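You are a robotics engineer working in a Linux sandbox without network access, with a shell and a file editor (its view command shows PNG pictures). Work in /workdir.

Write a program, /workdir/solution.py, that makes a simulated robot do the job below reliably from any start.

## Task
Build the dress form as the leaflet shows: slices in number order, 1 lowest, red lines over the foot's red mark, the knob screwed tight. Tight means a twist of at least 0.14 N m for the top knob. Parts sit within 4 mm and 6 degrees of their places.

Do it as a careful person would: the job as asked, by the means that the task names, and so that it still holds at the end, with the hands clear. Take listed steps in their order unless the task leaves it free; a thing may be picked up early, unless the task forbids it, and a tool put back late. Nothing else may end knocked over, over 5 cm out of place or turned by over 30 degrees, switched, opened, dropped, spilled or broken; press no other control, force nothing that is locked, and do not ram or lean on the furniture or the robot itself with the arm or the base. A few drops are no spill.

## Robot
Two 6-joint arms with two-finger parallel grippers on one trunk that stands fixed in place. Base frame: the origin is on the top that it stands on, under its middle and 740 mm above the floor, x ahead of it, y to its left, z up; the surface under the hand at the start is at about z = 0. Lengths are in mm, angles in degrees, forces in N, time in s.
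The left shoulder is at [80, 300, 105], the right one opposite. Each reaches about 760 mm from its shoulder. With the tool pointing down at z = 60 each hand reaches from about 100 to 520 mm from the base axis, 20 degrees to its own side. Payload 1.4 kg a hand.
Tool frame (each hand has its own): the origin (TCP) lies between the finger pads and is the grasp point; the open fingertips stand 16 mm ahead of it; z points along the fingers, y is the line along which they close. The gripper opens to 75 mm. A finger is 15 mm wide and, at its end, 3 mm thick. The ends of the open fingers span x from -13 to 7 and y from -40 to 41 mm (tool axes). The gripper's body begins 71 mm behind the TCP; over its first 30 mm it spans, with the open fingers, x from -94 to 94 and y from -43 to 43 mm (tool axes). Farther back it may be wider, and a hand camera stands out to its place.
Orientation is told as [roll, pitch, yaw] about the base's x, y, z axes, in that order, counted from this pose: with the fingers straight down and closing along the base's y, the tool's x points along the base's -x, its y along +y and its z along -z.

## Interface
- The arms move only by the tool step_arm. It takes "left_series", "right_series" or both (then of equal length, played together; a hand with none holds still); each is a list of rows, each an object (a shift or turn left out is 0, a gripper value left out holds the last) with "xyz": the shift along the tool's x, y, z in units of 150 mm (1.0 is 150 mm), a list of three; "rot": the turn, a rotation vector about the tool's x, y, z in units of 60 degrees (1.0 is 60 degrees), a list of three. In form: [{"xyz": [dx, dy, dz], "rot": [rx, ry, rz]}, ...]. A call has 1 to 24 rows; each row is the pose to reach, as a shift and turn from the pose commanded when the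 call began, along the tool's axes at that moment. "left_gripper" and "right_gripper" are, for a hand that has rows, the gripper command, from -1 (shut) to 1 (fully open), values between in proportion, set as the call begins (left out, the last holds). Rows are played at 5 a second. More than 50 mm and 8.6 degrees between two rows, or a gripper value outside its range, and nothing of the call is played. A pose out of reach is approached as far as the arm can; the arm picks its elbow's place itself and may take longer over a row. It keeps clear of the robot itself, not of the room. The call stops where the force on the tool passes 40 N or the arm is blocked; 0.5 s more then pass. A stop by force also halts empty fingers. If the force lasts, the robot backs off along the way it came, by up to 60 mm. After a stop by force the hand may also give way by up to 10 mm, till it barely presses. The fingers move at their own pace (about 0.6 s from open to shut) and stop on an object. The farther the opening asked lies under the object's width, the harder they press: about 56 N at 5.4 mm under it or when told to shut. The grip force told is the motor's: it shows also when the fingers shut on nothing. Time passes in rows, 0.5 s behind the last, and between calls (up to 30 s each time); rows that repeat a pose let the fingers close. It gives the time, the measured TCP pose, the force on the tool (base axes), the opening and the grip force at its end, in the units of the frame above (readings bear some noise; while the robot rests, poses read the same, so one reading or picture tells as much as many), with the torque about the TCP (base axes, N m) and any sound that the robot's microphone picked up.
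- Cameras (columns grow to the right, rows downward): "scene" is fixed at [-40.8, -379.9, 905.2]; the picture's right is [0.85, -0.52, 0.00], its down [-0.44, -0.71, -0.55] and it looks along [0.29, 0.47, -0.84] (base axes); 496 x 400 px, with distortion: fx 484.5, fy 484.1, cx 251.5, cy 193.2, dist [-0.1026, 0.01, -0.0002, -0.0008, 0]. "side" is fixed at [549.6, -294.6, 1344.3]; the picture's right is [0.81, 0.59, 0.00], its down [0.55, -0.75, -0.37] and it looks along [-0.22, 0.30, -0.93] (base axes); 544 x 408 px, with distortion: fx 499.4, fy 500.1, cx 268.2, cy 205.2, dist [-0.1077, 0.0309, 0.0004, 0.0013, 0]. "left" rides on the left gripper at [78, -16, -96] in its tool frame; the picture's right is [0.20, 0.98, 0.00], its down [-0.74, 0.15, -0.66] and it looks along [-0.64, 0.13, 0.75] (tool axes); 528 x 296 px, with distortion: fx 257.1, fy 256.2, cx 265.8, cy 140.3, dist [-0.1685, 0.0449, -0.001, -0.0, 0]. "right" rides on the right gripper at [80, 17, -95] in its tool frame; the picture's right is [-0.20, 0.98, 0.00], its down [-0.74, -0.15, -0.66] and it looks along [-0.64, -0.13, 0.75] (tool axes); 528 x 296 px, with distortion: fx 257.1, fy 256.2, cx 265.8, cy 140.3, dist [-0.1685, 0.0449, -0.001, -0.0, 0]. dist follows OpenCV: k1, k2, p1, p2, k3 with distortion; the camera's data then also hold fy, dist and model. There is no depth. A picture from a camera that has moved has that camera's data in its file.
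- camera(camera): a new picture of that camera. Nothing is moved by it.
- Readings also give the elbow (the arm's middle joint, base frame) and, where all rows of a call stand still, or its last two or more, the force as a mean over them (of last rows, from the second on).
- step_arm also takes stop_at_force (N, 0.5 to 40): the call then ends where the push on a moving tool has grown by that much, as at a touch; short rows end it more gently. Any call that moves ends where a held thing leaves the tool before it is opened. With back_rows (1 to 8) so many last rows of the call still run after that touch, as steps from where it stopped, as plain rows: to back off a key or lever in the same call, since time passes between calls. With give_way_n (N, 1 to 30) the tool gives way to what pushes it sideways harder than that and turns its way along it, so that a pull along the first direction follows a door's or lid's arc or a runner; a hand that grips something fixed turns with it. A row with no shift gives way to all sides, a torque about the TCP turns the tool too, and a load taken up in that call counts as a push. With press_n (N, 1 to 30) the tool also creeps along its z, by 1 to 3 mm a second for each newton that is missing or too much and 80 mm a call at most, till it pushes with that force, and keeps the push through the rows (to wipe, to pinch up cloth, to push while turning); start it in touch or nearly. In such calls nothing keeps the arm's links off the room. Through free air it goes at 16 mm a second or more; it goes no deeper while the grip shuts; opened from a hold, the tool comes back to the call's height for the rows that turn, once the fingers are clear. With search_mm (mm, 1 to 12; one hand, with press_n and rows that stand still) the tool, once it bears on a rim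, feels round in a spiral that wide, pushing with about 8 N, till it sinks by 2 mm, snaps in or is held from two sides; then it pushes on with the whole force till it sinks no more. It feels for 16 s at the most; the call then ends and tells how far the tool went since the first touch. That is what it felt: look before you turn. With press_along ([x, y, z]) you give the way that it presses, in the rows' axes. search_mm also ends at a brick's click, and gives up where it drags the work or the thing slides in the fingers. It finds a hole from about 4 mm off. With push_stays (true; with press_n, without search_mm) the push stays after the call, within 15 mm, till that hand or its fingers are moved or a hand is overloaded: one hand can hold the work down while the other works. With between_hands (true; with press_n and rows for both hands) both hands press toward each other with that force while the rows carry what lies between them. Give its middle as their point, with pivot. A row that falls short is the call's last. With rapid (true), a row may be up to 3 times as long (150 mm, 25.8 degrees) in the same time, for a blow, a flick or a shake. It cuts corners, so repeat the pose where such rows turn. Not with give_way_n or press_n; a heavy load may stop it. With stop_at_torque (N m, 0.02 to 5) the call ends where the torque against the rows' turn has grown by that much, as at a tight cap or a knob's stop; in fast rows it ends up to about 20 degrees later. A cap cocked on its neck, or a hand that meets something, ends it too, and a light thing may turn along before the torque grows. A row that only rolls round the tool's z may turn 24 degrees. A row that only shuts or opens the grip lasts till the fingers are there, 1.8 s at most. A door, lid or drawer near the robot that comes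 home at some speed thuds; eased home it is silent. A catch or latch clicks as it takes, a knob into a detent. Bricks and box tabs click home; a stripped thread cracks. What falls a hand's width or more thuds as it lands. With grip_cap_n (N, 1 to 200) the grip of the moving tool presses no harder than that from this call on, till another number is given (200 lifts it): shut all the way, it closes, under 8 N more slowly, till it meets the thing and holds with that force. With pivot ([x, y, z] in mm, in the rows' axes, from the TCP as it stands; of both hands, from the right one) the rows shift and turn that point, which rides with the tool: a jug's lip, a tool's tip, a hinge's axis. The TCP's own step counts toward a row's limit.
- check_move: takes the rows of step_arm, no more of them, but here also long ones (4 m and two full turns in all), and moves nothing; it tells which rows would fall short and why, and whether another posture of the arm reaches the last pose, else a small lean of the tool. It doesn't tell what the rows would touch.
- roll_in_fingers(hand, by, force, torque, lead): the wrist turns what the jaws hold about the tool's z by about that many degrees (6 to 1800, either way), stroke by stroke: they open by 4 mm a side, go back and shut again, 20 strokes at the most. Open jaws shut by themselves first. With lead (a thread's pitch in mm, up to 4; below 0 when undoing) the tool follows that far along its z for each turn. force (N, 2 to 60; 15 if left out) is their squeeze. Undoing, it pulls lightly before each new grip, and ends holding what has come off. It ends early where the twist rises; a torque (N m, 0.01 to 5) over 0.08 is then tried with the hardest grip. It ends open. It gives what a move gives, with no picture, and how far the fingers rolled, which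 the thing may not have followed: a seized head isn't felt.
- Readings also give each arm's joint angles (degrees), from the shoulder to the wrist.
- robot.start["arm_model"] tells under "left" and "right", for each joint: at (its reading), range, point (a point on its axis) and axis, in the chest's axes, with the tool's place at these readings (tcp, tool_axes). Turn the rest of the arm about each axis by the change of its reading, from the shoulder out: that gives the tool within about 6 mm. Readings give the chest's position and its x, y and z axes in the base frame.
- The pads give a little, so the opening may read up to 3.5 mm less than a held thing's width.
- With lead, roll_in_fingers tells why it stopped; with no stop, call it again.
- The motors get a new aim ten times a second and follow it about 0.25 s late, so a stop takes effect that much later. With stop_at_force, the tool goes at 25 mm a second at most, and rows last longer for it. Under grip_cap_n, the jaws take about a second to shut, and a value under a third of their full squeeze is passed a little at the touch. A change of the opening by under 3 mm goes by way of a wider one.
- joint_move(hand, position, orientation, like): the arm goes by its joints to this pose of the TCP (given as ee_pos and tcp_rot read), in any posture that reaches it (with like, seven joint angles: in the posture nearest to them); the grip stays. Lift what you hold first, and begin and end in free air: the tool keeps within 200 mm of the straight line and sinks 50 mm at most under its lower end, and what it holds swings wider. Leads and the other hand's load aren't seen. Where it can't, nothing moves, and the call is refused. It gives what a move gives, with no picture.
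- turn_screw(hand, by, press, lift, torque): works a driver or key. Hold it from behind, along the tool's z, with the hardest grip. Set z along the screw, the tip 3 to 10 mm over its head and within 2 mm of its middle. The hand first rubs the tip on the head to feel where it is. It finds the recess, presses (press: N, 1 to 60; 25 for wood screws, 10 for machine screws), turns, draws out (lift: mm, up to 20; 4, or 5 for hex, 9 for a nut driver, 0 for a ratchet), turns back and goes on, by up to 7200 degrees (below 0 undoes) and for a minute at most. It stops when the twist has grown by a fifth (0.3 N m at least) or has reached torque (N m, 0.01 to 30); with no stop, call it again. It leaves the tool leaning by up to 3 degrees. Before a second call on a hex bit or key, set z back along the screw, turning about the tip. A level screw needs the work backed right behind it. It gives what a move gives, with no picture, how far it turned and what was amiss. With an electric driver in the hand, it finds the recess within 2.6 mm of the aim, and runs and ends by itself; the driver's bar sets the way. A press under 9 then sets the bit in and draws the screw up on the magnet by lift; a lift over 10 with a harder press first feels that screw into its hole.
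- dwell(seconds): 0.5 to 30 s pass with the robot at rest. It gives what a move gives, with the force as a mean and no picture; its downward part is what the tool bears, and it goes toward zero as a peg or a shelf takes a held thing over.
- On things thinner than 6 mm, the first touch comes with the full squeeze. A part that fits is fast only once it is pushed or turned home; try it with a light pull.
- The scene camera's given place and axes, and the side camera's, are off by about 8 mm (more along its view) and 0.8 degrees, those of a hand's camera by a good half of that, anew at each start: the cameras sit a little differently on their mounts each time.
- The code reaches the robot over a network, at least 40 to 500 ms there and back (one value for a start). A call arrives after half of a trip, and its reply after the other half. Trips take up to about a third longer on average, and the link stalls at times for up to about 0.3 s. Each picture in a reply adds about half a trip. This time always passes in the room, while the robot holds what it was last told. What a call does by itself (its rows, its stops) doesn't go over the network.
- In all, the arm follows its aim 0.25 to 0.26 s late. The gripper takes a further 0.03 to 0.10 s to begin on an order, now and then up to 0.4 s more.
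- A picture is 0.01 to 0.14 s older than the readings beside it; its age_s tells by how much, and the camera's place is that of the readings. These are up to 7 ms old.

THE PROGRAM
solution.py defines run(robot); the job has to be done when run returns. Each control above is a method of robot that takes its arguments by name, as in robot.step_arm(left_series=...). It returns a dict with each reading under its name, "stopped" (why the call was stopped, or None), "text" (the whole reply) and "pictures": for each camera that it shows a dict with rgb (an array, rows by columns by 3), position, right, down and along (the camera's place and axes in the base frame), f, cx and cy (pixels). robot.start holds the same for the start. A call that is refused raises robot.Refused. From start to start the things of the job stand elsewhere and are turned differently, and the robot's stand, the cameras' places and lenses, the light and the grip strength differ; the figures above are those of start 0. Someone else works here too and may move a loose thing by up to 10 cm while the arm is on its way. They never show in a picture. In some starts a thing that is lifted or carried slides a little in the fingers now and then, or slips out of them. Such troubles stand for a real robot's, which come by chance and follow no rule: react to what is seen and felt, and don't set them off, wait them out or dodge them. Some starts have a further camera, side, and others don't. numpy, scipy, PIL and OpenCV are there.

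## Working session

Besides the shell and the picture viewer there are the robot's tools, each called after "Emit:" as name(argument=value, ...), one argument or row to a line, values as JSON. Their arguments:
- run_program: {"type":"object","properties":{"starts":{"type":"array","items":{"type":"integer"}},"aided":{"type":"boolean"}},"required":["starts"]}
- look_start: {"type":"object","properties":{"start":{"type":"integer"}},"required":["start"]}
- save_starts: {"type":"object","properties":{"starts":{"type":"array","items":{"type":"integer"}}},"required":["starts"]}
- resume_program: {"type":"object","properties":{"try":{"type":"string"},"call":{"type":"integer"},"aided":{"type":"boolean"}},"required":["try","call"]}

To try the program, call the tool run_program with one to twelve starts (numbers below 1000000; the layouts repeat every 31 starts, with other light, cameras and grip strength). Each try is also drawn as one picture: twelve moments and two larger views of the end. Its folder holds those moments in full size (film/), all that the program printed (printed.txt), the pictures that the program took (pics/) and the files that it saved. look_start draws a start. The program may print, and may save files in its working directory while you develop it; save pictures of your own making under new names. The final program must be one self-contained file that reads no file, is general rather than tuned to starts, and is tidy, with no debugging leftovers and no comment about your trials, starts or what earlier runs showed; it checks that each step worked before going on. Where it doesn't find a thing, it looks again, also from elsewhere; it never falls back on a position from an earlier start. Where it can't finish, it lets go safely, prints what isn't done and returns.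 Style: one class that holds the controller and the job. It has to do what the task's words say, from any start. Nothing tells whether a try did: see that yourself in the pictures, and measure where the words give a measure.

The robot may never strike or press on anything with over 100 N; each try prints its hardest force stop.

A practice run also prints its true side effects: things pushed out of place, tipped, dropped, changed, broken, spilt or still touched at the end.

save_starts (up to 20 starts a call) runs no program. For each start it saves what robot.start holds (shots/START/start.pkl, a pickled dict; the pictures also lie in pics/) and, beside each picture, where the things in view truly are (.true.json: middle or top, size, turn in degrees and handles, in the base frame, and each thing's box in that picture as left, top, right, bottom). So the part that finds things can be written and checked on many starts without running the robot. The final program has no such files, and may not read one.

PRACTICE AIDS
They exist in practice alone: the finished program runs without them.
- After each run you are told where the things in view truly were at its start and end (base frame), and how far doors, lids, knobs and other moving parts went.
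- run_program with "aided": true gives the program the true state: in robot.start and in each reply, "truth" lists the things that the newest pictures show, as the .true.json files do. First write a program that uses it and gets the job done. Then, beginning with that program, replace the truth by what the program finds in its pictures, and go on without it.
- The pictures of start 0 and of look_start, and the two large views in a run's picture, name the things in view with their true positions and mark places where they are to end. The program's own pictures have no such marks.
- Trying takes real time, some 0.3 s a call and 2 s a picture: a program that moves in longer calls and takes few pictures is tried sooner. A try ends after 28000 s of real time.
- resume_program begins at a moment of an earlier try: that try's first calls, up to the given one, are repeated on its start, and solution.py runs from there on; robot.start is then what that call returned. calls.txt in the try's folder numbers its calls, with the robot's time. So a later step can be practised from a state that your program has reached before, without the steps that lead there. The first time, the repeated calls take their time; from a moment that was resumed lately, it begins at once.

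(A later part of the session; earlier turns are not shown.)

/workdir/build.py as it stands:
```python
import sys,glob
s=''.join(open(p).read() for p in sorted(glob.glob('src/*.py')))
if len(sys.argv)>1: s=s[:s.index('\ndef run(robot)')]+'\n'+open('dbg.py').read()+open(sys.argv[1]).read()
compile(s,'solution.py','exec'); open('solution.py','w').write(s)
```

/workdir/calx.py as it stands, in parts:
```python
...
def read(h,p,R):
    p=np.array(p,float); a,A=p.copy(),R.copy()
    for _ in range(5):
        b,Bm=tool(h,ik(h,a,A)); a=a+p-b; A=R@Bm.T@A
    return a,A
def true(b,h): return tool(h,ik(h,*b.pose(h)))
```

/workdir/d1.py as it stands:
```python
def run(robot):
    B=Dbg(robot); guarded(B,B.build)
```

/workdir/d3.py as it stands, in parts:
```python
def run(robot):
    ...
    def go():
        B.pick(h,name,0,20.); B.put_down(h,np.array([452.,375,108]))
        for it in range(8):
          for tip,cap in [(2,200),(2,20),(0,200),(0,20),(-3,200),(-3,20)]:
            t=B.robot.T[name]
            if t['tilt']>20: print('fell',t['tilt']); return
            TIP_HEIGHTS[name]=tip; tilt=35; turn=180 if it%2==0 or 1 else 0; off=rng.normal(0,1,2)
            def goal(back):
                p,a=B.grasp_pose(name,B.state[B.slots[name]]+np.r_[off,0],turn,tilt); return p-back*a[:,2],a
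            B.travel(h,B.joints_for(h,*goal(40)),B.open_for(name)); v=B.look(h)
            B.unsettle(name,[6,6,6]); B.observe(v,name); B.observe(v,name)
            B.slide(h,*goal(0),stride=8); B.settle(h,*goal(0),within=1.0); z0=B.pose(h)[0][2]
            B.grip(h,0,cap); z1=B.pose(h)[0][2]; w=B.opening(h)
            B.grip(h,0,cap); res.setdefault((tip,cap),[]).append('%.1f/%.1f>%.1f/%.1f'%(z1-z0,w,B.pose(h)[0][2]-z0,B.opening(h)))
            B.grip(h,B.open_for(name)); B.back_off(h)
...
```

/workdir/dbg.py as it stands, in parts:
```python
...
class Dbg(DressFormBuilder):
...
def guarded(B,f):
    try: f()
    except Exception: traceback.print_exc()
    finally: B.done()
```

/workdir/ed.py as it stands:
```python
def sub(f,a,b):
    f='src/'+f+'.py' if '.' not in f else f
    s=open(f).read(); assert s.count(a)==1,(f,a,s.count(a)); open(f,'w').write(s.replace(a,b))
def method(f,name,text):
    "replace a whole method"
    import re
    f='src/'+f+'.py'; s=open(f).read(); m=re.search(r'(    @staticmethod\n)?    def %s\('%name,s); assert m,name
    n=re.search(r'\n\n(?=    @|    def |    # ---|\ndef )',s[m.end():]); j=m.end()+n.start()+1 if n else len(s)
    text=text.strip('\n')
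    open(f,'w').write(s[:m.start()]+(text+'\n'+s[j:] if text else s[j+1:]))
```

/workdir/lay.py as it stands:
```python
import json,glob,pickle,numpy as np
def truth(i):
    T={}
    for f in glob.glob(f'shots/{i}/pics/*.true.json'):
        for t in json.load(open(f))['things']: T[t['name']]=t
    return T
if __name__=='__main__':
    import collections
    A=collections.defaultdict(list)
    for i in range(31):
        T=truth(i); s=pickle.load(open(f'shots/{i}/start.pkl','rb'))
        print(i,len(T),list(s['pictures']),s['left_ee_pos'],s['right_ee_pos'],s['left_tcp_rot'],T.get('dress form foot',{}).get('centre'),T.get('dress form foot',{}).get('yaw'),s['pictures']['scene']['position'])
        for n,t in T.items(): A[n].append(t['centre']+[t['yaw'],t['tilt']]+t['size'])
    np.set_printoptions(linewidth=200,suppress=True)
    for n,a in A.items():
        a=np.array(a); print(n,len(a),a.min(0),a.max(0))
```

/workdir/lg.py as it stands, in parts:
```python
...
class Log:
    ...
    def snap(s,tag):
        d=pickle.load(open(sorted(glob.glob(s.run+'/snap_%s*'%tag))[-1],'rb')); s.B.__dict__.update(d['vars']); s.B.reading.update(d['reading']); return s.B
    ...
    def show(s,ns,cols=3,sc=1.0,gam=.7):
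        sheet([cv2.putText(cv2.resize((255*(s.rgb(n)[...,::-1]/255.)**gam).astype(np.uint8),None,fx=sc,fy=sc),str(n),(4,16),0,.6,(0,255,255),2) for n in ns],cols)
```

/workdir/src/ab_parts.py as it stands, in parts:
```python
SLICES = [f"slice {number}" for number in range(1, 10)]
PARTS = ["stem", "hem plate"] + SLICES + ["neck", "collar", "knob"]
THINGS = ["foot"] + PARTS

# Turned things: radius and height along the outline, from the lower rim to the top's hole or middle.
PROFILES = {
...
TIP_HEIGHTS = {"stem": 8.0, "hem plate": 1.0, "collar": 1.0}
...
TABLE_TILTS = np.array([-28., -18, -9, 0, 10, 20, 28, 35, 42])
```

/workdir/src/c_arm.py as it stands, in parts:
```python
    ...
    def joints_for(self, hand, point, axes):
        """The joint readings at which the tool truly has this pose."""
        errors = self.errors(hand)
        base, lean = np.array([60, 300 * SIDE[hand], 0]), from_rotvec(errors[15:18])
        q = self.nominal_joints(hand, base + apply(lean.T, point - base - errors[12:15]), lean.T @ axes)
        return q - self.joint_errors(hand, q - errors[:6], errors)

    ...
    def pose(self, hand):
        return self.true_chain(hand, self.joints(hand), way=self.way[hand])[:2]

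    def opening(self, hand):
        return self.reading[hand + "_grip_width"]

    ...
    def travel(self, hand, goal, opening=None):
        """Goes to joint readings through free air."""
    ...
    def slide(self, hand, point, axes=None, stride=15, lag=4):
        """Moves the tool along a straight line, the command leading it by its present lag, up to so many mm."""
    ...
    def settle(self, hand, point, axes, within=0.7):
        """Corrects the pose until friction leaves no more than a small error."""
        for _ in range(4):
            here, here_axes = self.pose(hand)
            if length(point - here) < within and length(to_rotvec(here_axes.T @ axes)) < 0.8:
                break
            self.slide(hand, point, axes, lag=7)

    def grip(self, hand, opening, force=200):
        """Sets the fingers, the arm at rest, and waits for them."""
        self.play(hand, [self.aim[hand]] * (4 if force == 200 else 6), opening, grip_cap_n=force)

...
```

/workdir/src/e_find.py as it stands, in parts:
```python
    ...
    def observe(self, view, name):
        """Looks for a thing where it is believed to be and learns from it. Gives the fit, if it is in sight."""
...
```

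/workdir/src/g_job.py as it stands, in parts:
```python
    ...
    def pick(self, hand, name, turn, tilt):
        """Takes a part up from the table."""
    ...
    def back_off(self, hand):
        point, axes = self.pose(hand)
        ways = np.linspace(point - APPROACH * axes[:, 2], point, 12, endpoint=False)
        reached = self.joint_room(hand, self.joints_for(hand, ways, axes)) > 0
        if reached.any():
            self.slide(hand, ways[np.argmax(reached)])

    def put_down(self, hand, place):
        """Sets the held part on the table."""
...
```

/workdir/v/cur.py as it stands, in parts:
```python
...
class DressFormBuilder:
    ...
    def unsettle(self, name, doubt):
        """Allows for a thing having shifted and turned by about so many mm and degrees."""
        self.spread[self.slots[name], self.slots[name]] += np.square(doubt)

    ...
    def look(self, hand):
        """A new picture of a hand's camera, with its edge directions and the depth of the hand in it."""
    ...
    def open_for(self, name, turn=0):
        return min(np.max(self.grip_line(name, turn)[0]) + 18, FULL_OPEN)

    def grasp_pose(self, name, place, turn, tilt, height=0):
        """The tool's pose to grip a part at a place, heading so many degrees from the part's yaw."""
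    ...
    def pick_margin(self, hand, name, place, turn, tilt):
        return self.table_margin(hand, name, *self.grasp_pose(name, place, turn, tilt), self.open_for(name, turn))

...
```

```bash
cd /workdir; cat src/g_job.py
```

```text
    # ---------------------------------------------------------------- looking round

    def survey(self, scatter=0):
        """Views of the whole table from both hands."""
        views = []
        for hand in ("right", "left"):
            self.use(hand)
            for q in SURVEY:
                self.travel(hand, q + scatter * self.random.uniform(-1, 1, 6) * [1, 0, 0, 0, 1, 1], 0)
                views.append(self.look(hand))
        return views

    def explore(self):
        """Learns the arms' errors, finds the things and maps the room, keeping high until that is known."""
        cells = ROOM_CORNER[:2] + ROOM_CELL * np.dstack(np.indices(ROOM_SIZE[:2] // ROOM_CELL))
        self.set_room(np.where(length(np.abs(cells) - [60, 300]) > 150, 270, -100))
        for hand in SIDE:
            self.rise(hand, 315)
        views = self.survey()
        self.calibrate_roughly(views)
        if not self.known:
            raise Trouble("no slice is in sight")
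        for index, view in enumerate(views):
            if index % len(SURVEY) < 2:
                self.observe_fingers(view)
            for name in sorted(self.known):
                self.observe(view, name)
        for name in SLICES + ["foot", "collar", "knob", "neck", "stem", "hem plate"]:
            if name not in self.known:
                self.find(name, views)
        self.map_room(views)
        self.first_places = np.array([self.place(name)[0][:2] for name in self.known])

    def views_of(self, target, distance, tilts, count):
        """Views of a point, by the building hand if it can: the handiest one, or several from different sides."""
        for hand in sorted(self.fit_hands(), key=lambda hand: hand != self.builder):
            choices, headings = self.viewpoints(hand, target, distance, tilts)
            if len(choices):
                self.use(hand)
                for share in np.linspace(0.1, 0.9, count):
                    aside = np.abs(headings - np.quantile(headings, share)) * (count > 1)
                    self.travel(hand, choices[np.argmin(length(choices - self.aim[hand]) + 10 * aside)])
                    yield self.look(hand)
                return

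    def search(self, name):
        """Looks for a thing that is not where it was, near there and then all over the table. Tells if it was found."""
        self.known.discard(name)
        if self.place(name)[0].any():
            views = list(self.views_of(self.place(name)[0], 380, [-20, -10, 0, 10, 20], 3))
            if views and self.find(name, views, 0.75):
                return True
        return self.find(name, self.survey(10), 0.65)

    def locate(self, name):
        if name not in self.known and not self.search(name):
            raise Trouble(f"the {name} is not to be found")

    def observe_form(self, view):
        """Learns from the rod, the foot and the top of the stack. Tells which of them the view bears out."""
        names = SLICES[-1:] + ["neck", "collar"] if "knob" in self.stacked else ["foot"] + self.stacked[-2:] + ["rod"]
        for retry in (True, False):
            fits = {name: self.observe(view, name) for name in names}
            seen = {name for name, found in fits.items() if found and found.good}
            if seen or not retry or not any(fits.values()):
                return seen
            self.unsettle("foot", 3)

    def check_foot(self):
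        """Looks at the foot from two sides, and searches for it if it is not where it should be."""
        views = self.views_of(self.place("foot")[0] + 40 * UP, 330, [0, 10, 20, 30], 2)
        if not any([self.observe_form(view) - {"rod"} for view in views]):
            self.known.discard("foot")
            self.locate("foot")

    # ---------------------------------------------------------------- holding parts

    def load_pose(self, hand):
        """The held part's pose in the tool's frame."""
        place, turn = self.camera_mount(hand)
        return place + turn @ self.held[hand].point, turn @ self.held[hand].axes

    def carry_pose(self, hand, point, axes):
        """The tool's pose at which the held part has this pose."""
        offset, turn = self.load_pose(hand)
        return point - apply(axes @ turn.T, offset), axes @ turn.T

    def load_place(self, hand):
        """Where the held part's base is."""
        point, axes = self.pose(hand)
        return point + axes @ self.load_pose(hand)[0]

    def load_balls(self, hand):
        if not self.held[hand]:
            return None
        shape, (offset, turn) = self.shapes[self.held[hand].name], self.load_pose(hand)
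        rim = rot(2, np.arange(90, 450, 30))[..., 0] * (shape.spans[::6, 1:] - 6)
        centres = np.vstack([rim, [0, 0, 0]]) + shape.height / 2 * UP
        return np.c_[offset + centres @ turn.T, np.full(len(centres), max(shape.height / 2 + 2, 8))]

    def feel_load(self, hand):
        """Notices by the fingers' opening that the held part has slipped out."""
        held = self.held[hand]
        if held and self.opening(hand) < 0.5 * held.width:
            self.state[self.slots[held.name][:2]] = self.load_place(hand)[:2]
            self.known.discard(held.name)
            self.held[hand] = None
            raise Trouble(f"the {held.name} slipped out of the fingers")

    def measure_load(self, view, spins=()):
        """Finds in a view how the part sits in the fingers; it may have slid, spun, or swung about the closing line."""
        held, turn = self.held[view.hand], self.camera_mount(view.hand)[1]
        frame = np.kron(np.eye(2), turn)
        pivot, best = self.relative(view, "tool")[0], None
        trials = [(0, 0, 1), *((0, spin, 3) for spin in spins), *((swing, 0, 3) for swing in (0, -12, 12, -25, 25))]
        for swing, spin, doubt in trials:
            tip = from_rotvec(swing * turn[1])
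            spread = frame.T @ np.diag(np.square(doubt * np.array([1.5, 1.5, 1.5, 1.5, 2, 2]))) @ frame
            found = self.fit(view, self.shapes[held.name], pivot + tip @ (held.point - pivot),
                             tip @ held.axes @ rot(2, spin), spread, view.finger_depth)
            if found and (best is None or found.score * found.agreement > 1.1 * best.score * best.agreement):
                best = found
            if best and best.score * best.agreement > 0.85 * held.clarity:
                break
        if best is None or best.score * best.agreement < 0.15:
            raise Trouble(f"the {held.name} can't be made out in the fingers")
        held.point, held.axes, held.clarity = best.point, best.axes, best.score * best.agreement
        view.hand_depth = self.draw(view, view.finger_depth.copy(), self.shapes[held.name], held.point, held.axes)
        return best

    def confirm(self, view, name):
        """Checks in a close view that a part still lies where it is believed to be, and refines that place."""
        self.unsettle(name, [1, 1, 1.5])
        found = self.observe(view, name)
        there = [seen for seen in self.spot_slices(view) if length(seen.place[:2] - self.place(name)[0][:2]) < 15]
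        if not (found and found.good) or any(seen.name != name and seen.likeness > 0.62 for seen in there):
            self.known.discard(name)
            raise Trouble(f"the {name} is not where it was")

    def pick(self, hand, name, turn, tilt):
        """Takes a part up from the table."""
        def goal(back):
            point, axes = self.grasp_pose(name, self.state[self.slots[name]], turn, tilt)
            return point - back * axes[:, 2], axes

        self.use(hand)
        self.travel(hand, self.joints_for(hand, *goal(APPROACH)), self.open_for(name, turn))
        self.confirm(self.look(hand), name)
        self.slide(hand, *goal(28))
        view = self.look(hand)
        self.confirm(view, name)
        self.slide(hand, *goal(0), stride=8)
        self.settle(hand, *goal(0), within=1.0)
        skew = self.skew(name, turn)
        self.grip(hand, 0, 20 if skew else 200)
        # A slice that is gripped askew may spin toward its narrowest width.
        spins = np.linspace(0, skew, int(abs(skew) / 10) + 1)
        spins = spins[np.abs(self.opening(hand) + 2 - self.grip_line(name, turn - spins)[0]) < 5 + 3 * (skew != 0)]
        if not len(spins):
            self.grip(hand, self.open_for(name, turn))
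            self.slide(hand, *goal(APPROACH))
            self.known.discard(name)
            raise Trouble(f"the fingers missed the {name}")
        view.q, view.way = self.joints(hand), self.way[hand]
        point, axes, _ = self.relative(view, name)
        self.held[hand] = SimpleNamespace(name=name, point=point, axes=axes, width=self.opening(hand), clarity=0.5,
                                          opening=self.open_for(name, turn), turn=turn)
        self.rise(hand, self.pose(hand)[0][2] + APPROACH)
        self.measure_load(self.look(hand), spins)

    def let_go(self, hand):
        """Opens the fingers and draws back along them."""
        held, self.held[hand] = self.held[hand], None
        self.grip(hand, held.opening if held else ROD_OPENING)
        self.back_off(hand)

    def back_off(self, hand):
        point, axes = self.pose(hand)
        ways = np.linspace(point - APPROACH * axes[:, 2], point, 12, endpoint=False)
        reached = self.joint_room(hand, self.joints_for(hand, ways, axes)) > 0
        if reached.any():
            self.slide(hand, ways[np.argmax(reached)])

    def put_down(self, hand, place):
        """Sets the held part on the table."""
        def goal(height):
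            return self.carry_pose(hand, np.r_[place[:2], height], rot(2, place[2]))

        name = self.held[hand].name
        self.travel(hand, self.joints_for(hand, *goal(APPROACH)))
        self.measure_load(self.look(hand))
        self.slide(hand, *goal(10))
        self.slide(hand, *goal(-1), stride=6)
        self.put(name, np.r_[self.load_place(hand)[:2], place[2]], [2, 2, 4])
        self.let_go(hand)
        self.confirm(self.look(hand), name)

    def lay_aside(self, hand, places, worths):
        """Puts the held part down at the best of these places that the hand has room for, as it holds the part."""
        held = self.held[hand]
        points, axes = self.carry_pose(hand, places * [1, 1, 0], rot(2, places[:, 2]))
        room = self.table_margin(hand, held.name, points, axes, held.opening)
        self.put_down(hand, places[np.argmax(worths + np.minimum(room, 10) - 40 * (room < 2))])

    def free_hands(self):
        for hand, held in self.held.items():
            if held:
                self.lay_aside(hand, *self.waiting_places(held.name))

    # ---------------------------------------------------------------- the job

    def set_foot(self):
        """Turns the foot by its rod, and shifts it if need be, to where the building hand can thread the slices."""
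        self.locate("foot")
        for _ in range(6):
            self.builder, goal = self.plan_foot()
            self.check_foot()
            miss = goal - self.state[self.slots["foot"]]
            if length(miss[:2]) < 10 and abs(wrap(miss[2])) < 8:
                return
            self.move_foot(*self.plan_foot_stroke(goal))
            self.check_foot()
        raise Trouble("the foot could not be set right")

    def move_foot(self, hand, turn, tilt, way):
        """Grips the rod and turns the foot on the table, taking most of its weight if it also has to shift."""
        self.use(hand)
        point, axes = self.foot_grasp_pose(way[0], turn, tilt)
        self.travel(hand, self.joints_for(hand, point - APPROACH * axes[:, 2], axes), ROD_OPENING)
        if "rod" not in self.observe_form(self.look(hand)):
            return
        while way[1, 3] > 5 and self.slack(hand, self.joints_for(hand, *self.foot_grasp_pose(way, turn, tilt)),
                                           way[:, 3]).min() < 3:
            way = way * [1, 1, 1, 0.85]
        points, axes = self.foot_grasp_pose(way, turn, tilt)
        self.slide(hand, points[0], axes[0])
        self.settle(hand, points[0], axes[0], within=1)
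        self.grip(hand, 0)
        try:
            if self.opening(hand) > 2:
                self.trace(hand, points, axes, 6)
        finally:
            point, end_axes = self.pose(hand)
            self.put("foot", self.state[self.slots["foot"]] + way[0, :3]
                     + np.r_[(point - points[0])[:2], to_rotvec(end_axes @ axes[0].T)[2]], [5, 5, 7])
            self.let_go(hand)

    def fetch(self, name):
        """Takes a part in the building hand, first laying it elsewhere if it can't go from where it is to the rod."""
        for _ in range(4):
            self.locate(name)
            grasp = self.plan_grasp(name)
            if grasp:
                return self.pick(self.builder, name, *grasp)
            places, worths = self.waiting_places(name)
            hand, turn, tilt = self.plan_move(name, places, worths)
            self.pick(hand, name, turn, tilt)
            self.lay_aside(hand, places, worths)
        raise Trouble(f"no grip takes the {name} to the rod")

    def rod_pose(self, height, offset=(0, 0, 0)):
        """The tool's pose with its part's base at a height on the rod, offset along and across the hand and in yaw."""
        held, (point, axes) = self.held[self.builder], self.place("foot")
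        shift = axes @ rot(2, held.yaw + held.turn) @ [offset[0], offset[1], height]
        return self.carry_pose(self.builder, point + shift, axes @ rot(2, held.yaw + offset[2]))

    def aim_at_rod(self):
        """Brings the held part over the rod, looking at both until they line up."""
        hand, held = self.builder, self.held[self.builder]
        rooms = {}
        for held.yaw in [0] if held.name in SLICES else range(0, 360, 10):
            points, axes = map(np.array, zip(self.rod_pose(ROD_TOP + 15), self.rod_pose(self.release_height())))
            aside = abs(wrap(bearing(axes[0, :, 2]) - self.radial(hand, points[0])))
            rooms[held.yaw] = min(self.margin(hand, points, axes, held.opening, ["foot"]), 6) - aside / 30
        held.yaw = max(rooms, key=rooms.get)
        if rooms[held.yaw] < -6:
            raise Trouble(f"the {held.name} sits too badly in the fingers")
        self.travel(hand, self.joints_for(hand, *self.rod_pose(ROD_TOP + 15)))
        for _ in range(3):
            view = self.look(hand)
            self.measure_load(view)
            seen = self.observe_form(view)
            if seen and length(self.rod_pose(ROD_TOP + 15)[0] - self.pose(hand)[0]) < 3:
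                return
            self.slide(hand, *self.rod_pose(ROD_TOP + 15))
        if not seen:
            self.free_hands()
            self.set_foot()
            raise Trouble("the rod is not where it was")

    def release_height(self):
        return max(self.seat() + 1.5, ROD_TOP - 85)

    def lower(self, height, offset):
        """Lowers the held part along the rod. Tells whether it got there; the soft arm gives way if it is held up."""
        self.slide(self.builder, *self.rod_pose(height, offset), stride=6)
        return self.load_place(self.builder)[2] < height + 5

    def hover(self, height, offset):
        self.slide(self.builder, *self.rod_pose(height, offset))
        self.settle(self.builder, *self.rod_pose(height, offset))

    def wiggle(self, height, radius, rounds):
        """Keeps bearing on the held part and leads it round a narrowing spiral, with a little twist."""
        shares = np.linspace(1, 0, 10 * rounds)
        offsets = [(0, 0, 0)] + [share * rot(2, 360 * rounds * share)[[0, 1, 1], 0] * [radius, radius, 6] for share in shares]
        self.trace(self.builder, *map(np.array, zip(*(self.rod_pose(height, offset) for offset in offsets))), 4)
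        self.unsettle("foot", 1)

    def lift_off(self):
        """Lifts the held part clear of the rod's end and looks at both again."""
        hand = self.builder
        self.slide(hand, self.pose(hand)[0] + (ROD_TOP + 15 - self.load_place(hand)[2]) * UP, lag=0)
        self.unsettle("foot", 1.5)
        view = self.look(hand)
        self.measure_load(view)
        self.observe_form(view)

    def thread(self):
        """Puts the held part on the rod, trying a little to each side if it meets the rod's end."""
        hand, release = self.builder, self.release_height()
        over_stud, on_shaft = max(ROD_TOP - 12, release), max(ROD_TOP - 27, release - 1.5)
        for offset in ROD_TRIES:
            self.hover(ROD_TOP + 4, offset)
            if self.lower(over_stud, offset):
                if not self.lower(on_shaft, offset):
                    self.wiggle(on_shaft, 5, 2)
                if self.load_place(hand)[2] < on_shaft + 5:
                    return self.lower(release, offset)
            self.lift_off()
        raise Trouble(f"the {self.held[hand].name} does not go on the rod")

    def stack(self, name):
        """Fetches a part, threads it and checks that it has slid to its seat. A lost one may have fallen there."""
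        loose = name in self.known or self.search(name)
        if loose:
            self.fetch(name)
            self.aim_at_rod()
            try:
                self.thread()
            except Trouble:
                if self.held[self.builder] and self.load_place(self.builder)[2] > ROD_TOP - 5:
                    raise
            self.unsettle("foot", 0.7)
            self.let_go(self.builder)
        self.stacked.append(name)
        if not self.seated(name):
            self.stacked.pop()
            if not loose or self.search(name):
                raise Trouble(f"the {name} is not on the rod")
            self.stacked.append(name)
            print(f"The {name} was let go on the rod, but its seat could not be made out.")

    def seated(self, name):
        """Tells whether a view, from where the hand is or from elsewhere, shows a part on its seat."""
        if self.seat(name) > 130 and name in self.observe_form(self.look(self.builder)):
            return True
        seat = self.place("foot")[0] + self.seat() * UP
        return any(name in self.observe_form(view) for count in (1, 3)
                   for view in self.views_of(seat, 280, range(0, 61, 10), count))

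    def held_gap(self):
        """Looks how far the held part's base is above the collar."""
        view = self.look(self.builder)
        point = self.measure_load(view).point
        self.observe_form(view)
        collar, axes, _ = self.relative(view, "collar")
        found = self.observe(view, "collar")
        return (point - (found.point if found and found.good else collar)) @ axes[:, 2] - self.shapes["collar"].height

    def start_knob(self):
        """Fetches the knob and feels for the stud's tip, which lets it sink a little once it is in the hole."""
        hand, wanted = self.builder, KNOB_STARTED
        self.fetch("knob")
        self.aim_at_rod()
        for offset in ROD_TRIES:
            self.hover(ROD_TOP + 3, offset)
            self.lower(ROD_TOP - 6, offset)
            for radius in (3, 5):
                self.wiggle(ROD_TOP, radius, radius - 1)
                gap = self.held_gap()
                if gap < wanted:
                    self.slide(hand, self.pose(hand)[0], lag=1.5)
                    self.stacked.append("knob")
                    return self.let_go(hand)
                wanted = np.clip(gap - 2, wanted, KNOB_STARTED + 0.7)
            self.lift_off()
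        raise Trouble("the knob does not go on the stud")

    def knob_gap(self):
        """Looks how far the knob is above the collar. If it isn't on the rod, it counts as loose again."""
        view = self.look(self.builder)
        self.observe_form(view)
        point, axes, _ = self.relative(view, "knob")
        frame = np.kron(np.eye(2), axes)
        spread = frame @ np.diag(np.square([1.2, 1.2, 2.5, 1.5, 1.5, 0.1])) @ frame.T
        found = self.fit(view, self.shapes["knob"], point + 3 * axes[:, 2], axes, spread, view.hand_depth)
        if found is None or found.score * found.agreement < 0.2:
            self.stacked.remove("knob")
            self.known.discard("knob")
            self.back_off(self.builder)
            raise Trouble("the knob is not on the stud")
        return (found.point - point) @ axes[:, 2]

    def turn_knob(self, twists, force):
        """One clockwise stroke, which ends early if the knob is tight. Gives the angle turned and whether it is."""
        hand, (points, axes) = self.builder, self.knob_arc()
        self.slide(hand, points[0], axes[0])
        self.grip(hand, 0, force)
        turned, tight = 0, False
        for q in self.joints_for(hand, points, axes)[2::2]:
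            if tight or self.opening(hand) < 22 or not self.play(hand, self.rows_between(hand, self.aim[hand], q, 30)):
                break
            turned += 2 * KNOB_STEP
            twists.append(self.reading[hand + "_ft_torque"][2])
            tight = np.mean(twists[-2:]) - np.clip(np.median(twists), 0, 0.1) > KNOB_TWIST
        self.grip(hand, self.open_for("knob"))
        return turned, tight

    def fit_knob(self):
        """Screws the knob down until it takes a firm twist; the form's own weight is all that holds against it."""
        if "knob" not in self.stacked:
            self.start_knob()
        hand, (points, axes) = self.builder, self.knob_arc()
        point, axes = points[len(points) // 2], axes[len(points) // 2]
        self.travel(hand, self.joints_for(hand, point - APPROACH * axes[:, 2], axes), self.open_for("knob"))
        gap, total, twists = self.knob_gap(), 0, [0]
        self.slide(hand, point, axes)
        while total < 9 * 360:
            turned, tight = self.turn_knob(twists, 25 if gap > 5.5 and total < 540 else 200)
            gap, total = self.knob_gap(), total + (1000 if tight else max(turned, 30))
            if tight and gap < 4:
                return self.back_off(hand)
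        self.back_off(hand)
        raise Trouble("the knob does not get tight")

    def persist(self, step, *arguments):
        """Repeats a step that went wrong, a few times at most."""
        for tries_left in range(5, -1, -1):
            try:
                self.free_hands()
                return step(*arguments)
            except Trouble as trouble:
                if not tries_left:
                    raise
                print(f"{trouble}; trying again")

    def build(self):
        try:
            self.explore()
            self.persist(self.set_foot)
            for name in PARTS[:-1]:
                self.persist(self.stack, name)
            self.persist(self.fit_knob)
            print("The dress form is built and its knob is tight.")
        except (Trouble, self.robot.Refused) as trouble:
            print(f"Stopped: {trouble}. Not done: {', '.join(name for name in PARTS if name not in self.stacked)}.")
        for hand in SIDE:
            with contextlib.suppress(Trouble, self.robot.Refused):
                self.free_hands()
                self.use(hand)


def run(robot):
    DressFormBuilder(robot).build()
```

```bash
cd /workdir; python3 - <<'E'
s=open('d3.py').read()
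s=s.replace("        B.pick(h,name,0,20.); B.put_down(h,np.array([452.,375,108]))\n","""        print(B.state[B.slots[name]], B.pick_margin(h,name,B.state[B.slots[name]],np.array([0,180])[:,None],TABLE_TILTS))
""")
s=s.replace("tilt=35; turn=180 if it%2==0 or 1 else 0;","tilt=20 if it%2 else 28; turn=0;")
open('d3.py','w').write(s)
E
cat runs/023*/printed.txt | head -30; python3 - <<'E'
import sys; sys.path.insert(0,'/workdir')
import os; os.chdir('/workdir')
from lg import *
L=Log('022_start39'); B=L.snap('set_foot'); name='slice 9'
print(B.state[B.slots[name]])
for h in ('left','right'): print(B.pick_margin(h,name,B.state[B.slots[name]],np.array([0,180])[:,None],np.array([-28., -18, -9, 0, 10, 20, 28, 35, 42])))
name='slice 8'
print(B.state[B.slots[name]])
for h in ('left','right'): print(B.pick_margin(h,name,B.state[B.slots[name]],np.array([0,180])[:,None],np.array([-28., -18, -9, 0, 10, 20, 28, 35, 42])))
E
```

```text
  !call 64 stopped in row 4 (left hand): the held thing left the tool; the comman []
Traceback (most recent call last):
  File "solution.py", line 1851, in guarded
    try: f()
         ~^^
  File "solution.py", line 1857, in go
    B.pick(h,name,0,20.); B.put_down(h,np.array([452.,375,108]))
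    ~~~~~~^^^^^^^^^^^^^^
  File "solution.py", line 1825, in pick
    def pick(s,*a): s.say('pick',*a,s.state[s.slots[a[1]]]); s.picks=getattr(s,'picks',0)+1; return DressFormBuilder.pick(s,*a)
                                                                                                    ~~~~~~~~~~~~~~~~~~~~~^^^^^^
  File "solution.py", line 1480, in pick
    raise Trouble(f"the fingers missed the {name}")
<run_path>.Trouble: the fingers missed the slice 9
picks/blocks  calls 66 t 107.4 twists []
[474.74 319.12  65.64]
[[-258.48 -120.96   -3.29    1.03    6.11    8.65    9.98   -0.31   -8.94]
 [ -27.53  -16.68   -5.26    8.62   -0.82 -112.72 -129.33 -155.34 -258.48]]
[[-258.88 -258.87 -258.87 -258.86 -258.85 -258.84 -258.84 -258.83 -258.83]
 [-258.85 -258.85 -258.85 -258.85 -258.85 -258.85 -258.85 -258.85 -258.85]]
[183.84 195.11 307.33]
[[   8.14    7.81   -2.18  -11.9   -20.    -36.    -39.68  -32.48  -24.  ]
 [-159.67 -178.04 -188.92 -196.75 -204.56 -210.11 -213.46 -215.88 -217.96]]
[[-105.59 -107.21 -110.22 -252.63 -258.8  -258.8  -258.81 -258.82 -258.82]
 [-258.85 -258.84 -258.83 -258.81 -258.8  -258.74   33.7    18.84    1.42]]
```

```bash
cd /workdir; cat t23.py; python3 t23.py 2>&1 | tail -40; cat dev.py
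```

```text
from lg import *
import re,collections
S=collections.defaultdict(list)
for run in sorted(glob.glob(sys.argv[1])):
    L=Log(run); B=L.B; ns=sorted(L.L); D=open(run+'/detail.txt').read().split('\n')
    for l in [l.split() for l in D if re.match(r'\d+ pick',l)]:
        n=int(l[0]); h=l[2]; k=5 if l[3] in('slice','hem') else 4; name=' '.join(l[3:k]); turn=int(l[k]); tilt=float(l[k+1])
        g=next((m for m in range(n+1,n+16) if m in L.C and L.C[m][3].get('by')=='grip'),None)
        if g is None or 'q' not in L.C[g-1][3]: continue
        B.state=L.L[min(m for m in ns if m>g)]['state']; p0,a0=B.true_chain(h,L.C[g-1][3]['q'])[:2]; p1=B.true_chain(h,L.C[g][3]['q'])[0]
        lost=any('left the tool' in (L.C[m][3].get('stopped') or '') for m in range(g,g+5) if m in L.C)
        w=L.C[g][3][h+'_grip_width']; w2=L.C[g+1][3].get(h+'_grip_width',0); tip=p0[2]+min(FINGER[-1,0]*a0[2,2]+FINGER[-1,1:3]*a0[2,0])
        S[name].append((p1[2]-p0[2],w-B.grip_line(name,turn)[0],w2-w,tip,tilt,lost,turn%180 if name in SLICES else 0))
for name in PARTS:
    a=np.array(S[name]); ok=a[a[:,5]==0]; print(name,len(a),'dz %.1f max %.1f'%(ok[:,0].mean(),ok[:,0].max()),'w %.1f..%.1f'%(ok[:,1].min(),ok[:,1].max()),'dw min %.1f'%ok[:,2].min(),'tip %.1f±%.1f'%(ok[:,3].mean(),ok[:,3].std()),'| lost',a[a[:,5]==1][:,[0,1,3,4,6]].round(1).tolist())
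a=np.array(S['slice 9']); print(a[np.argsort(a[:,4])][:,[4,0,1,2,3]].round(1).tolist())
Traceback (most recent call last):
  File "/workdir/t23.py", line 4, in <module>
    for run in sorted(glob.glob(sys.argv[1])):
                                ~~~~~~~~^^^
IndexError: list index out of range
"offline harness: replays logged pictures through the real class"
import os; os.environ["OMP_NUM_THREADS"]=os.environ["OPENBLAS_NUM_THREADS"]="1"
import glob,pickle,numpy as np,cv2,time,sys
from lay import truth
np.set_printoptions(precision=2,suppress=True,linewidth=200)
open("v/cur.py","w").write("".join(open(p).read() for p in sorted(glob.glob("src/*.py")))); exec(compile(open("v/cur.py").read(),"v/cur.py","exec")); cv2.setNumThreads(1)
NM={'dress form foot':'foot','turned stem':'stem','hem plate':'hem plate','pale neck':'neck','brass collar':'collar','top knob':'knob'}
NM.update({f'number {w} slice':f'slice {i+1}' for i,w in enumerate('one two three four five six seven eight nine'.split())})
def tplaces(i,T=None):
    out={}
    for n,t in (T or truth(i%31)).items():
        if n not in NM: continue
        n=NM[n]; off=0
        if n in SLICES: k=SLICES.index(n); z=TORSO[2*k:2*k+3]; off=(z[:,1].max()-z[:,2].max())/2
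        out[n]=np.r_[np.array(t['centre'][:2])+(rot(2,t['yaw'])@[0,off,0])[:2],t['yaw']]
    return out
class Replay:
    def __init__(s,i): s.start=pickle.load(open(f'shots/{i}/start.pkl','rb'))
    def camera(s,camera): return {'pictures':{camera:s.pic}}
def builder(i): return DressFormBuilder(Replay(i))
def views(B,run,tags=None):
    V=[]
    for tag,e in pickle.load(open(run+'/log.pkl','rb')):
        if not e.get('pictures') or (tags and not tag.startswith(tags)): continue
        h=list(e['pictures'])[0]
        if h not in SIDE: continue
        B.robot.pic=e['pictures'][h]; B.reading[h+'_grip_width']=e[h+'_grip_width']; B.way[h]=e['way'][h] if 'way' in e else np.zeros(6)
        v=B.look(h); v.tag=tag; V.append(v)
    return V
def overlay(v,E,sc=4,pad=12,box=None,gam=0.8):
    P=np.vstack([e.pixels for e in E]); lo=np.maximum(P.min(0)-pad,0).astype(int); hi=(P.max(0)+pad).astype(int)
    if box is not None: lo,hi=np.array(box[:2]),np.array(box[2:])
    im=v.picture['rgb'][lo[1]:hi[1],lo[0]:hi[0],::-1]
    if sc>20: sc=sc/max(im.shape[:2])
    im=cv2.resize(im,None,fx=sc,fy=sc,interpolation=cv2.INTER_CUBIC); im=(255*(im/255.)**gam).astype(np.uint8)
    for e in E:
        for p,a,m in zip(e.pixels,e.across,e.marked):
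            c=(p-lo+0.5)*sc-0.5; cv2.circle(im,tuple(np.round(c*8).astype(int)),7,(255,255,0) if m else (0,255,0),-1,cv2.LINE_AA,3)
    return im
def sheet(ims,cols,out='v/a.png'):
    from mont import mont; mont(ims,out,cols,1.0)
```

```bash
cd /workdir; cat > d3.py <<'E'
def run(robot):
    B=Dbg(robot,glob_snap); h='left'; B.builder=h; name='slice 9'; rng=np.random.default_rng(2); res={}
    def go():
        for it in range(5):
          for tip,cap in [(2,20),(0,20),(-2,20),(2,35),(0,35),(-2,35),(-2,200),(0,200)]:
            t=B.robot.T[name]
            if t['tilt']>20: print('fell',t['tilt']); return
            TIP_HEIGHTS[name]=tip; tilt=28; turn=0; off=rng.normal(0,1,2)
            def goal(back):
                p,a=B.grasp_pose(name,B.state[B.slots[name]]+np.r_[off,0],turn,tilt); return p-back*a[:,2],a
            B.travel(h,B.joints_for(h,*goal(40)),B.open_for(name)); v=B.look(h)
            B.unsettle(name,[6,6,6]); B.observe(v,name); B.observe(v,name)
            B.slide(h,*goal(0),stride=8); B.settle(h,*goal(0),within=1.0); z0=B.pose(h)[0][2]
            B.grip(h,0,cap); z1=B.pose(h)[0][2]; w=B.opening(h)
            B.grip(h,0,cap); res.setdefault((tip,cap),[]).append('%.1f:%.1f/%.1f>%.1f/%.1f'%(z0,z1-z0,w,B.pose(h)[0][2]-z0,B.opening(h)))
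            B.grip(h,B.open_for(name)); B.back_off(h)
    guarded(B,go)
    for k in res: print(k,*res[k])
glob_snap='/workdir/runs/022_start39/snap_set_foot_57.pkl'
E
python3 build.py d3.py; python3 t23.py 'runs/022*' | cut -c1-400
```

```text
stem 9 dz -0.4 max 0.8 w -2.6..-1.6 dw min 0.0 tip 8.3±1.4 | lost []
hem plate 10 dz -0.0 max 0.3 w -3.0..-0.4 dw min 0.0 tip 1.7±0.5 | lost []
slice 1 12 dz -0.1 max 0.6 w -1.7..-1.3 dw min 0.0 tip 1.9±0.5 | lost [[-0.1, -1.3, 1.9, 10.0, 0.0]]
slice 2 13 dz 0.1 max 0.7 w -2.2..-1.8 dw min -0.3 tip 2.2±0.3 | lost []
slice 3 10 dz -0.0 max 0.6 w -10.6..-2.4 dw min -1.4 tip 2.2±0.4 | lost []
slice 4 11 dz -0.1 max 0.2 w -18.3..-1.6 dw min -0.3 tip 2.4±0.4 | lost []
slice 5 11 dz 0.0 max 1.1 w -7.5..-1.4 dw min 0.0 tip 2.2±0.4 | lost []
slice 6 11 dz -0.0 max 0.3 w -1.9..-1.0 dw min 0.0 tip 2.1±0.5 | lost []
slice 7 15 dz -0.0 max 0.5 w -2.7..-2.1 dw min -0.5 tip 2.1±0.6 | lost [[-0.0, -2.3, 1.2, 20.0, 0.0], [0.0, -2.3, 2.7, 20.0, 0.0]]
slice 8 13 dz 2.3 max 7.7 w -5.2..-2.0 dw min -1.5 tip 2.3±0.2 | lost []
slice 9 15 dz 0.4 max 1.8 w -3.9..-2.0 dw min -0.2 tip 2.2±0.4 | lost [[2.4, -3.7, 2.8, -9.0, 0.0], [17.8, -42.6, 1.9, 35.0, 0.0], [17.6, -42.6, 2.0, 44.0, 0.0]]
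neck 7 dz -0.2 max 0.2 w -2.3..-1.4 dw min 0.0 tip 1.9±0.5 | lost [[0.8, -1.5, 2.7, 38.0, 0.0]]
collar 8 dz -0.0 max 0.4 w -1.9..-0.6 dw min 0.0 tip 1.7±0.2 | lost [[0.0, -0.6, 2.2, 42.0, 0.0]]
knob 6 dz -0.0 max 0.1 w -1.4..-0.6 dw min 0.0 tip 1.9±0.4 | lost []
[[-18.0, 0.1, -2.4, 0.0, 2.3], [-9.0, 2.4, -3.7, -38.9, 2.8], [20.0, 0.3, -2.3, 0.0, 2.3], [20.0, 1.1, -2.6, -0.1, 1.7], [20.0, 1.8, -3.9, 0.0, 2.8], [32.0, -0.0, -2.6, -0.2, 1.9], [35.0, 1.8, -3.3, 0.0, 2.1], [35.0, 17.8, -42.6, 60.5, 1.9], [35.0, -0.0, -2.6, 0.0, 2.5], [35.0, -0.5, -2.0, 0.0, 2.2], [38.0, 0.2, -2.3, 0.0, 2.4], [38.0, 0.4, -3.2, 0.0, 2.1], [38.0, 0.4, -2.6, 0.0, 1.4], [38.0, -0.2
```

Emit:
resume_program(
  try="022_start39",
  call=57,
  aided=true,
)

```text
start 39: the program ran to its end; ended at 646 s after 412 calls; force stops 0; side effects: none; picture: runs/024_start39/film.png
truly, at the start (base frame, mm): dress form foot middle [341.0, 245.0, 125.0], turned -87.0 degrees; turned stem middle [343.0, 395.0, 16.0], turned -172.0 degrees; hem plate middle [497.0, 541.0, 5.0], turned 147.0 degrees; number one slice middle [465.0, -6.0, 9.0], turned -156.0 degrees; number two slice middle [453.0, 447.0, 9.0], turned 23.0 degrees; number three slice middle [194.0, 363.0, 9.0], turned -9.0 degrees; number four slice middle [175.0, 462.0, 9.0], turned 175.0 degrees; number five slice middle [283.0, 149.0, 9.0], turned -5.0 degrees; number six slice middle [122.0, 3.0, 9.0], turned 57.0 degrees; number seven slice middle [294.0, 58.0, 9.0], turned 15.0 degrees; number eight slice middle [186.0, 193.0, 9.0], turned -53.0 degrees; number nine slice middle [477.0, 317.0, 9.0], turned 66.0 degrees; pale neck middle [224.0, -18.0, 9.0], turned -176.0 degrees; brass collar middle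 [401.0, 129.0, 5.0], turned 67.0 degrees; top knob middle [377.0, -7.0, 14.0], turned 48.0 degrees; peg rail middle [330.0, -262.0, 22.0], turned 0.0 degrees
truly, at the end (base frame, mm): dress form foot middle [341.0, 245.0, 125.0], turned -87.0 degrees; turned stem middle [343.0, 395.0, 16.0], turned -172.0 degrees; hem plate middle [497.0, 541.0, 5.0], turned 147.0 degrees; number one slice middle [465.0, -6.0, 9.0], turned -156.0 degrees; number two slice middle [453.0, 447.0, 9.0], turned 23.0 degrees; number three slice middle [194.0, 363.0, 9.0], turned -9.0 degrees; number four slice middle [175.0, 462.0, 9.0], turned 175.0 degrees; number five slice middle [283.0, 149.0, 9.0], turned -5.0 degrees; number six slice middle [122.0, 3.0, 9.0], turned 57.0 degrees; number seven slice middle [294.0, 58.0, 9.0], turned 15.0 degrees; number eight slice middle [186.0, 193.0, 9.0], turned -53.0 degrees; number nine slice middle [488.0, 358.0, 9.0], turned 70.0 degrees; pale neck middle [224.0, -18.0, 9.0], turned -176.0 degrees; brass collar middle [401.0, 129.0, 5.0], turned 67.0 degrees; top knob middle [377.0, -7.0, 14.0], turned 48.0 degrees; leaflet middle [634.0, 231.0, 133.0], turned -90.0 degrees
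picks/blocks  calls 469 t 646.3 twists []
(2, 20) 17.6:2.0/40.4>1.9/40.4 17.8:-0.0/41.0>0.1/41.0 18.2:0.1/40.8>0.1/40.8 18.1:-0.2/41.0>-0.5/41.0 17.9:-0.0/41.0>-0.1/41.0
(0, 20) 17.7:0.9/40.6>0.9/40.6 17.7:-0.2/41.0>0.0/41.0 17.7:-0.0/40.8>0.4/40.8 17.3:0.2/41.0>0.1/41.0 17.0:1.3/40.6>1.3/40.6
(-2, 20) 17.3:0.3/40.7>0.3/40.7 17.6:0.0/41.0>0.0/41.0 17.5:0.3/40.7>0.3/40.7 17.3:-0.2/41.0>-0.2/41.0 17.6:-0.5/41.0>-0.4/41.0
(2, 35) 17.8:-0.1/40.7>-0.1/40.7 18.1:-0.0/40.7>-0.0/40.7 18.0:2.4/39.5>2.4/39.5 17.6:0.4/40.4>0.4/40.4 17.8:1.2/40.0>1.2/40.0
(0, 35) 17.4:0.0/40.6>0.0/40.6 17.9:-0.1/40.6>-0.1/40.6 17.8:0.2/40.6>0.2/40.6 17.3:-0.1/40.6>-0.1/40.6 17.2:2.3/39.3>2.3/39.3
(-2, 35) 17.3:0.4/40.4>0.4/40.4 17.6:-0.2/40.6>-0.2/40.6 17.7:1.5/40.0>1.5/40.0 17.2:-0.2/40.6>-0.2/40.6 17.4:1.5/39.9>1.5/39.9
(-2, 200) 17.4:-0.1/40.0>-0.1/40.0 17.3:0.4/40.3>0.4/40.3 17.5:0.4/39.8>0.4/39.6 17.2:0.7/39.6>0.7/39.6 17.3:0.1/39.8>0.1/39.8
(0, 200) 17.7:0.9/39.4>0.9/39.4 17.6:7.3/35.8>7.3/35.8 17.7:0.7/39.9>0.7/39.9 17.6:0.4/39.6>0.4/39.6 17.5:0.4/39.9>0.4/39.9
```

```bash
cd /workdir; python3 - <<'E'
from ed import *
sub('g_job','self.grip(hand, 0, 20 if skew else 200)','self.grip(hand, 0, 20 if skew or name in TAPERED else 200)')
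sub('ab_parts','THINGS = ["foot"] + PARTS\n','THINGS = ["foot"] + PARTS\nTAPERED = SLICES[7:]    # a hard grip would ride up their sides\n')
E
python3 build.py d1.py; ls runs | tail -5; ls /tmp/bash_jobs.*/ | wc -l
```

```text
022_start39
022_start54
022_start6
023_start39
024_start39
1
```

```bash
cd /workdir; cat t22.py; python3 t22.py 'runs/02[0-2]*' 2>&1 | cut -c1-220; cat lay.py; python3 -c "
import json,glob
print(open(glob.glob('shots/0/pics/*scene.true.json')[0]).read()[:1500])"
```

```text
from lg import *
for run in sorted(glob.glob(sys.argv[1])):
    L=Log(run); ns=sorted(L.L)
    for n,c in L.C.items():
        r=c[3]; st=r.get('stopped') or ''
        lost=[h for h in SIDE if "left the tool" in st and h+" hand" in st]
        if not lost: continue
        h=lost[0]; e=L.L[max(k for k in ns if k<n)]; g=max(k for k in L.C if k<=n and L.C[k][3].get('by')=='grip')
        det=[l for l in open(run+'/detail.txt') if ' pick ' in l and int(l.split()[0])<n][-1].split(); name=' '.join(det[3:5]) if det[3] in('slice','hem') else det[3]
        after=[L.L[k]['truth'].get(name) for k in ns if k>n][:4]; t=after[-1]
        print(run[5:],n,name,det[-6:-3] if 0 else '',r['by'],'since grip %.1fs/%d calls'%(r['t']-L.C[g][3]['t'],n-g),'cap',L.C[g][2].get('grip_cap_n'),'w',L.C[g][3][h+'_grip_width'],'at',np.round(r[h+'_ee_pos']),'->',t and (t['centre'],t['tilt']))
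020_start1 373 slice 7  travel since grip 4.8s/3 calls cap 200 w 52.0 at [159. -78. 236.] -> ([128.0, -76.0, 9.0], 0)
020_start1 388 slice 7  rise since grip 2.6s/1 calls cap 200 w 52.2 at [143. -64.  70.] -> ([139.0, -77.0, 9.0], 0)
020_start6 797 slice 9  travel since grip 5.7s/3 calls cap 200 w 39.8 at [389. 199. 269.] -> ([484.0, 318.0, 9.0], 0)
Traceback (most recent call last):
  File "/workdir/t22.py", line 3, in <module>
    L=Log(run); ns=sorted(L.L)
  File "/workdir/lg.py", line 7, in __init__
    s.run=run; s.L={e['n']:e for e in pickle.load(open(run+'/log.pkl','rb'))}; s.C={c[0]:c for c in pickle.load(open(run+'/calls.pkl','rb'))}
                                                  ~~~~^^^^^^^^^^^^^^^^^^^^^
FileNotFoundError: [Errno 2] No such file or directory: 'runs/021_start10/log.pkl'
import json,glob,pickle,numpy as np
def truth(i):
    T={}
    for f in glob.glob(f'shots/{i}/pics/*.true.json'):
        for t in json.load(open(f))['things']: T[t['name']]=t
    return T
if __name__=='__main__':
    import collections
    A=collections.defaultdict(list)
    for i in range(31):
        T=truth(i); s=pickle.load(open(f'shots/{i}/start.pkl','rb'))
        print(i,len(T),list(s['pictures']),s['left_ee_pos'],s['right_ee_pos'],s['left_tcp_rot'],T.get('dress form foot',{}).get('centre'),T.get('dress form foot',{}).get('yaw'),s['pictures']['scene']['position'])
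        for n,t in T.items(): A[n].append(t['centre']+[t['yaw'],t['tilt']]+t['size'])
    np.set_printoptions(linewidth=200,suppress=True)
    for n,a in A.items():
        a=np.array(a); print(n,len(a),a.min(0),a.max(0))
{"time_s": 0.0, "things": [{"name": "dress form foot", "centre": [329.0, 107.0, 125.0], "size": [106.0, 106.0, 250.0], "yaw": -91.0, "tilt": 0, "foot_top_z": [0.0, 250.0], "box": [258, 113, 305, 210]}, {"name": "turned stem", "centre": [259.0, 219.0, 16.0], "size": [32.0, 30.0, 32.0], "yaw": 3.0, "tilt": 0, "foot_top_z": [0.0, 32.0], "box": [222, 156, 237, 176]}, {"name": "hem plate", "centre": [509.0, 387.0, 5.0], "size": [54.0, 51.0, 9.0], "yaw": -16.0, "tilt": 0, "foot_top_z": [0.0, 9.0], "box": [269, 77, 283, 84]}, {"name": "number one slice", "centre": [342.0, -16.0, 9.0], "size": [86.0, 56.0, 17.0], "yaw": 0.0, "tilt": 0, "foot_top_z": [0.0, 17.0], "box": [301, 210, 338, 241]}, {"name": "number two slice", "centre": [419.0, 298.0, 9.0], "size": [86.0, 56.0, 17.0], "yaw": 158.0, "tilt": 0, "foot_top_z": [0.0, 17.0], "box": [251, 108, 286, 130]}, {"name": "number three slice", "centre": [192.0, 178.0, 9.0], "size": [82.0, 54.0, 17.0], "yaw": -101.0, "tilt": 0, "foot_top_z": [0.0, 17.0], "box": [200, 178, 226, 210]}, {"name": "number four slice", "centre": [226.0, 289.0, 9.0], "size": [70.0, 47.0, 17.0], "yaw": 158.0, "tilt": 0, "foot_top_z": [0.0, 17.0], "box": [188, 144, 217, 163]}, {"name": "number five slice", "centre": [232.0, -55.0, 9.0], "size": [63.0, 44.0, 17.0], "yaw": 76.0, "tilt": 0, "foot_top_z": [0.0, 17.0], "box": [274, 250, 298, 281]}, {"name": "number six slice", "centre": [108.0, 26.0, 9.0], "size": [71.0, 52.0, 17.0], "yaw": 114.0, "tilt": 0, "foot_top_z
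```

```bash
cd /workdir; python3 t22.py 'runs/022*' 2>&1 | cut -c1-220; python3 - <<'E'
from lg import *
L=Log('022_start33')
ns=[n for n in sorted(L.L) if 515<n<560]; print(ns); print(L.L[ns[-1]]['truth']['neck'])
L.show(ns[:6],3)
E
```

```text
022_start10 348 slice 7  rise since grip 2.6s/1 calls cap 200 w 52.0 at [197.  72.  82.] -> ([196.0, 76.0, 9.0], 0)
022_start10 368 slice 7  rise since grip 2.0s/1 calls cap 200 w 52.0 at [199.  70.  77.] -> ([192.0, 73.0, 9.0], 0)
022_start33 160 slice 1  travel since grip 5.2s/3 calls cap 200 w 55.5 at [ 349. -114.   76.] -> ([341.0, -104.0, 9.0], 0)
022_start33 518 neck  travel since grip 6.6s/3 calls cap 200 w 24.7 at [279. -71. 485.] -> ([519.0, 145.0, 12.0], 90)
022_start35 432 slice 9  rise since grip 1.6s/1 calls cap 200 w 38.9 at [219. 342.  41.] -> ([227.0, 343.0, 9.0], 0)
022_start36 569 collar  travel since grip 2.6s/2 calls cap 200 w 28.7 at [564. -10.  84.] -> ([571.0, -13.0, 5.0], 0)
022_start39 454 slice 9  grip since grip 0.0s/0 calls cap 200 w 0.0 at [453. 374.  37.] -> ([454.0, 374.0, 9.0], 0)
022_start39 473 slice 9  grip since grip 0.0s/0 calls cap 200 w 0.0 at [454. 374.  38.] -> ([462.0, 377.0, 9.0], 0)
[517, 521, 523, 525, 527, 529, 531, 533, 535, 537, 540, 542, 544, 546, 548, 550, 554, 556, 558]
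{'name': 'pale neck', 'centre': [519.0, 145.0, 12.0], 'size': [26.0, 25.0, 18.0], 'yaw': 96.0, 'tilt': 90, 'foot_top_z': [-5.0, 30.0]}
```

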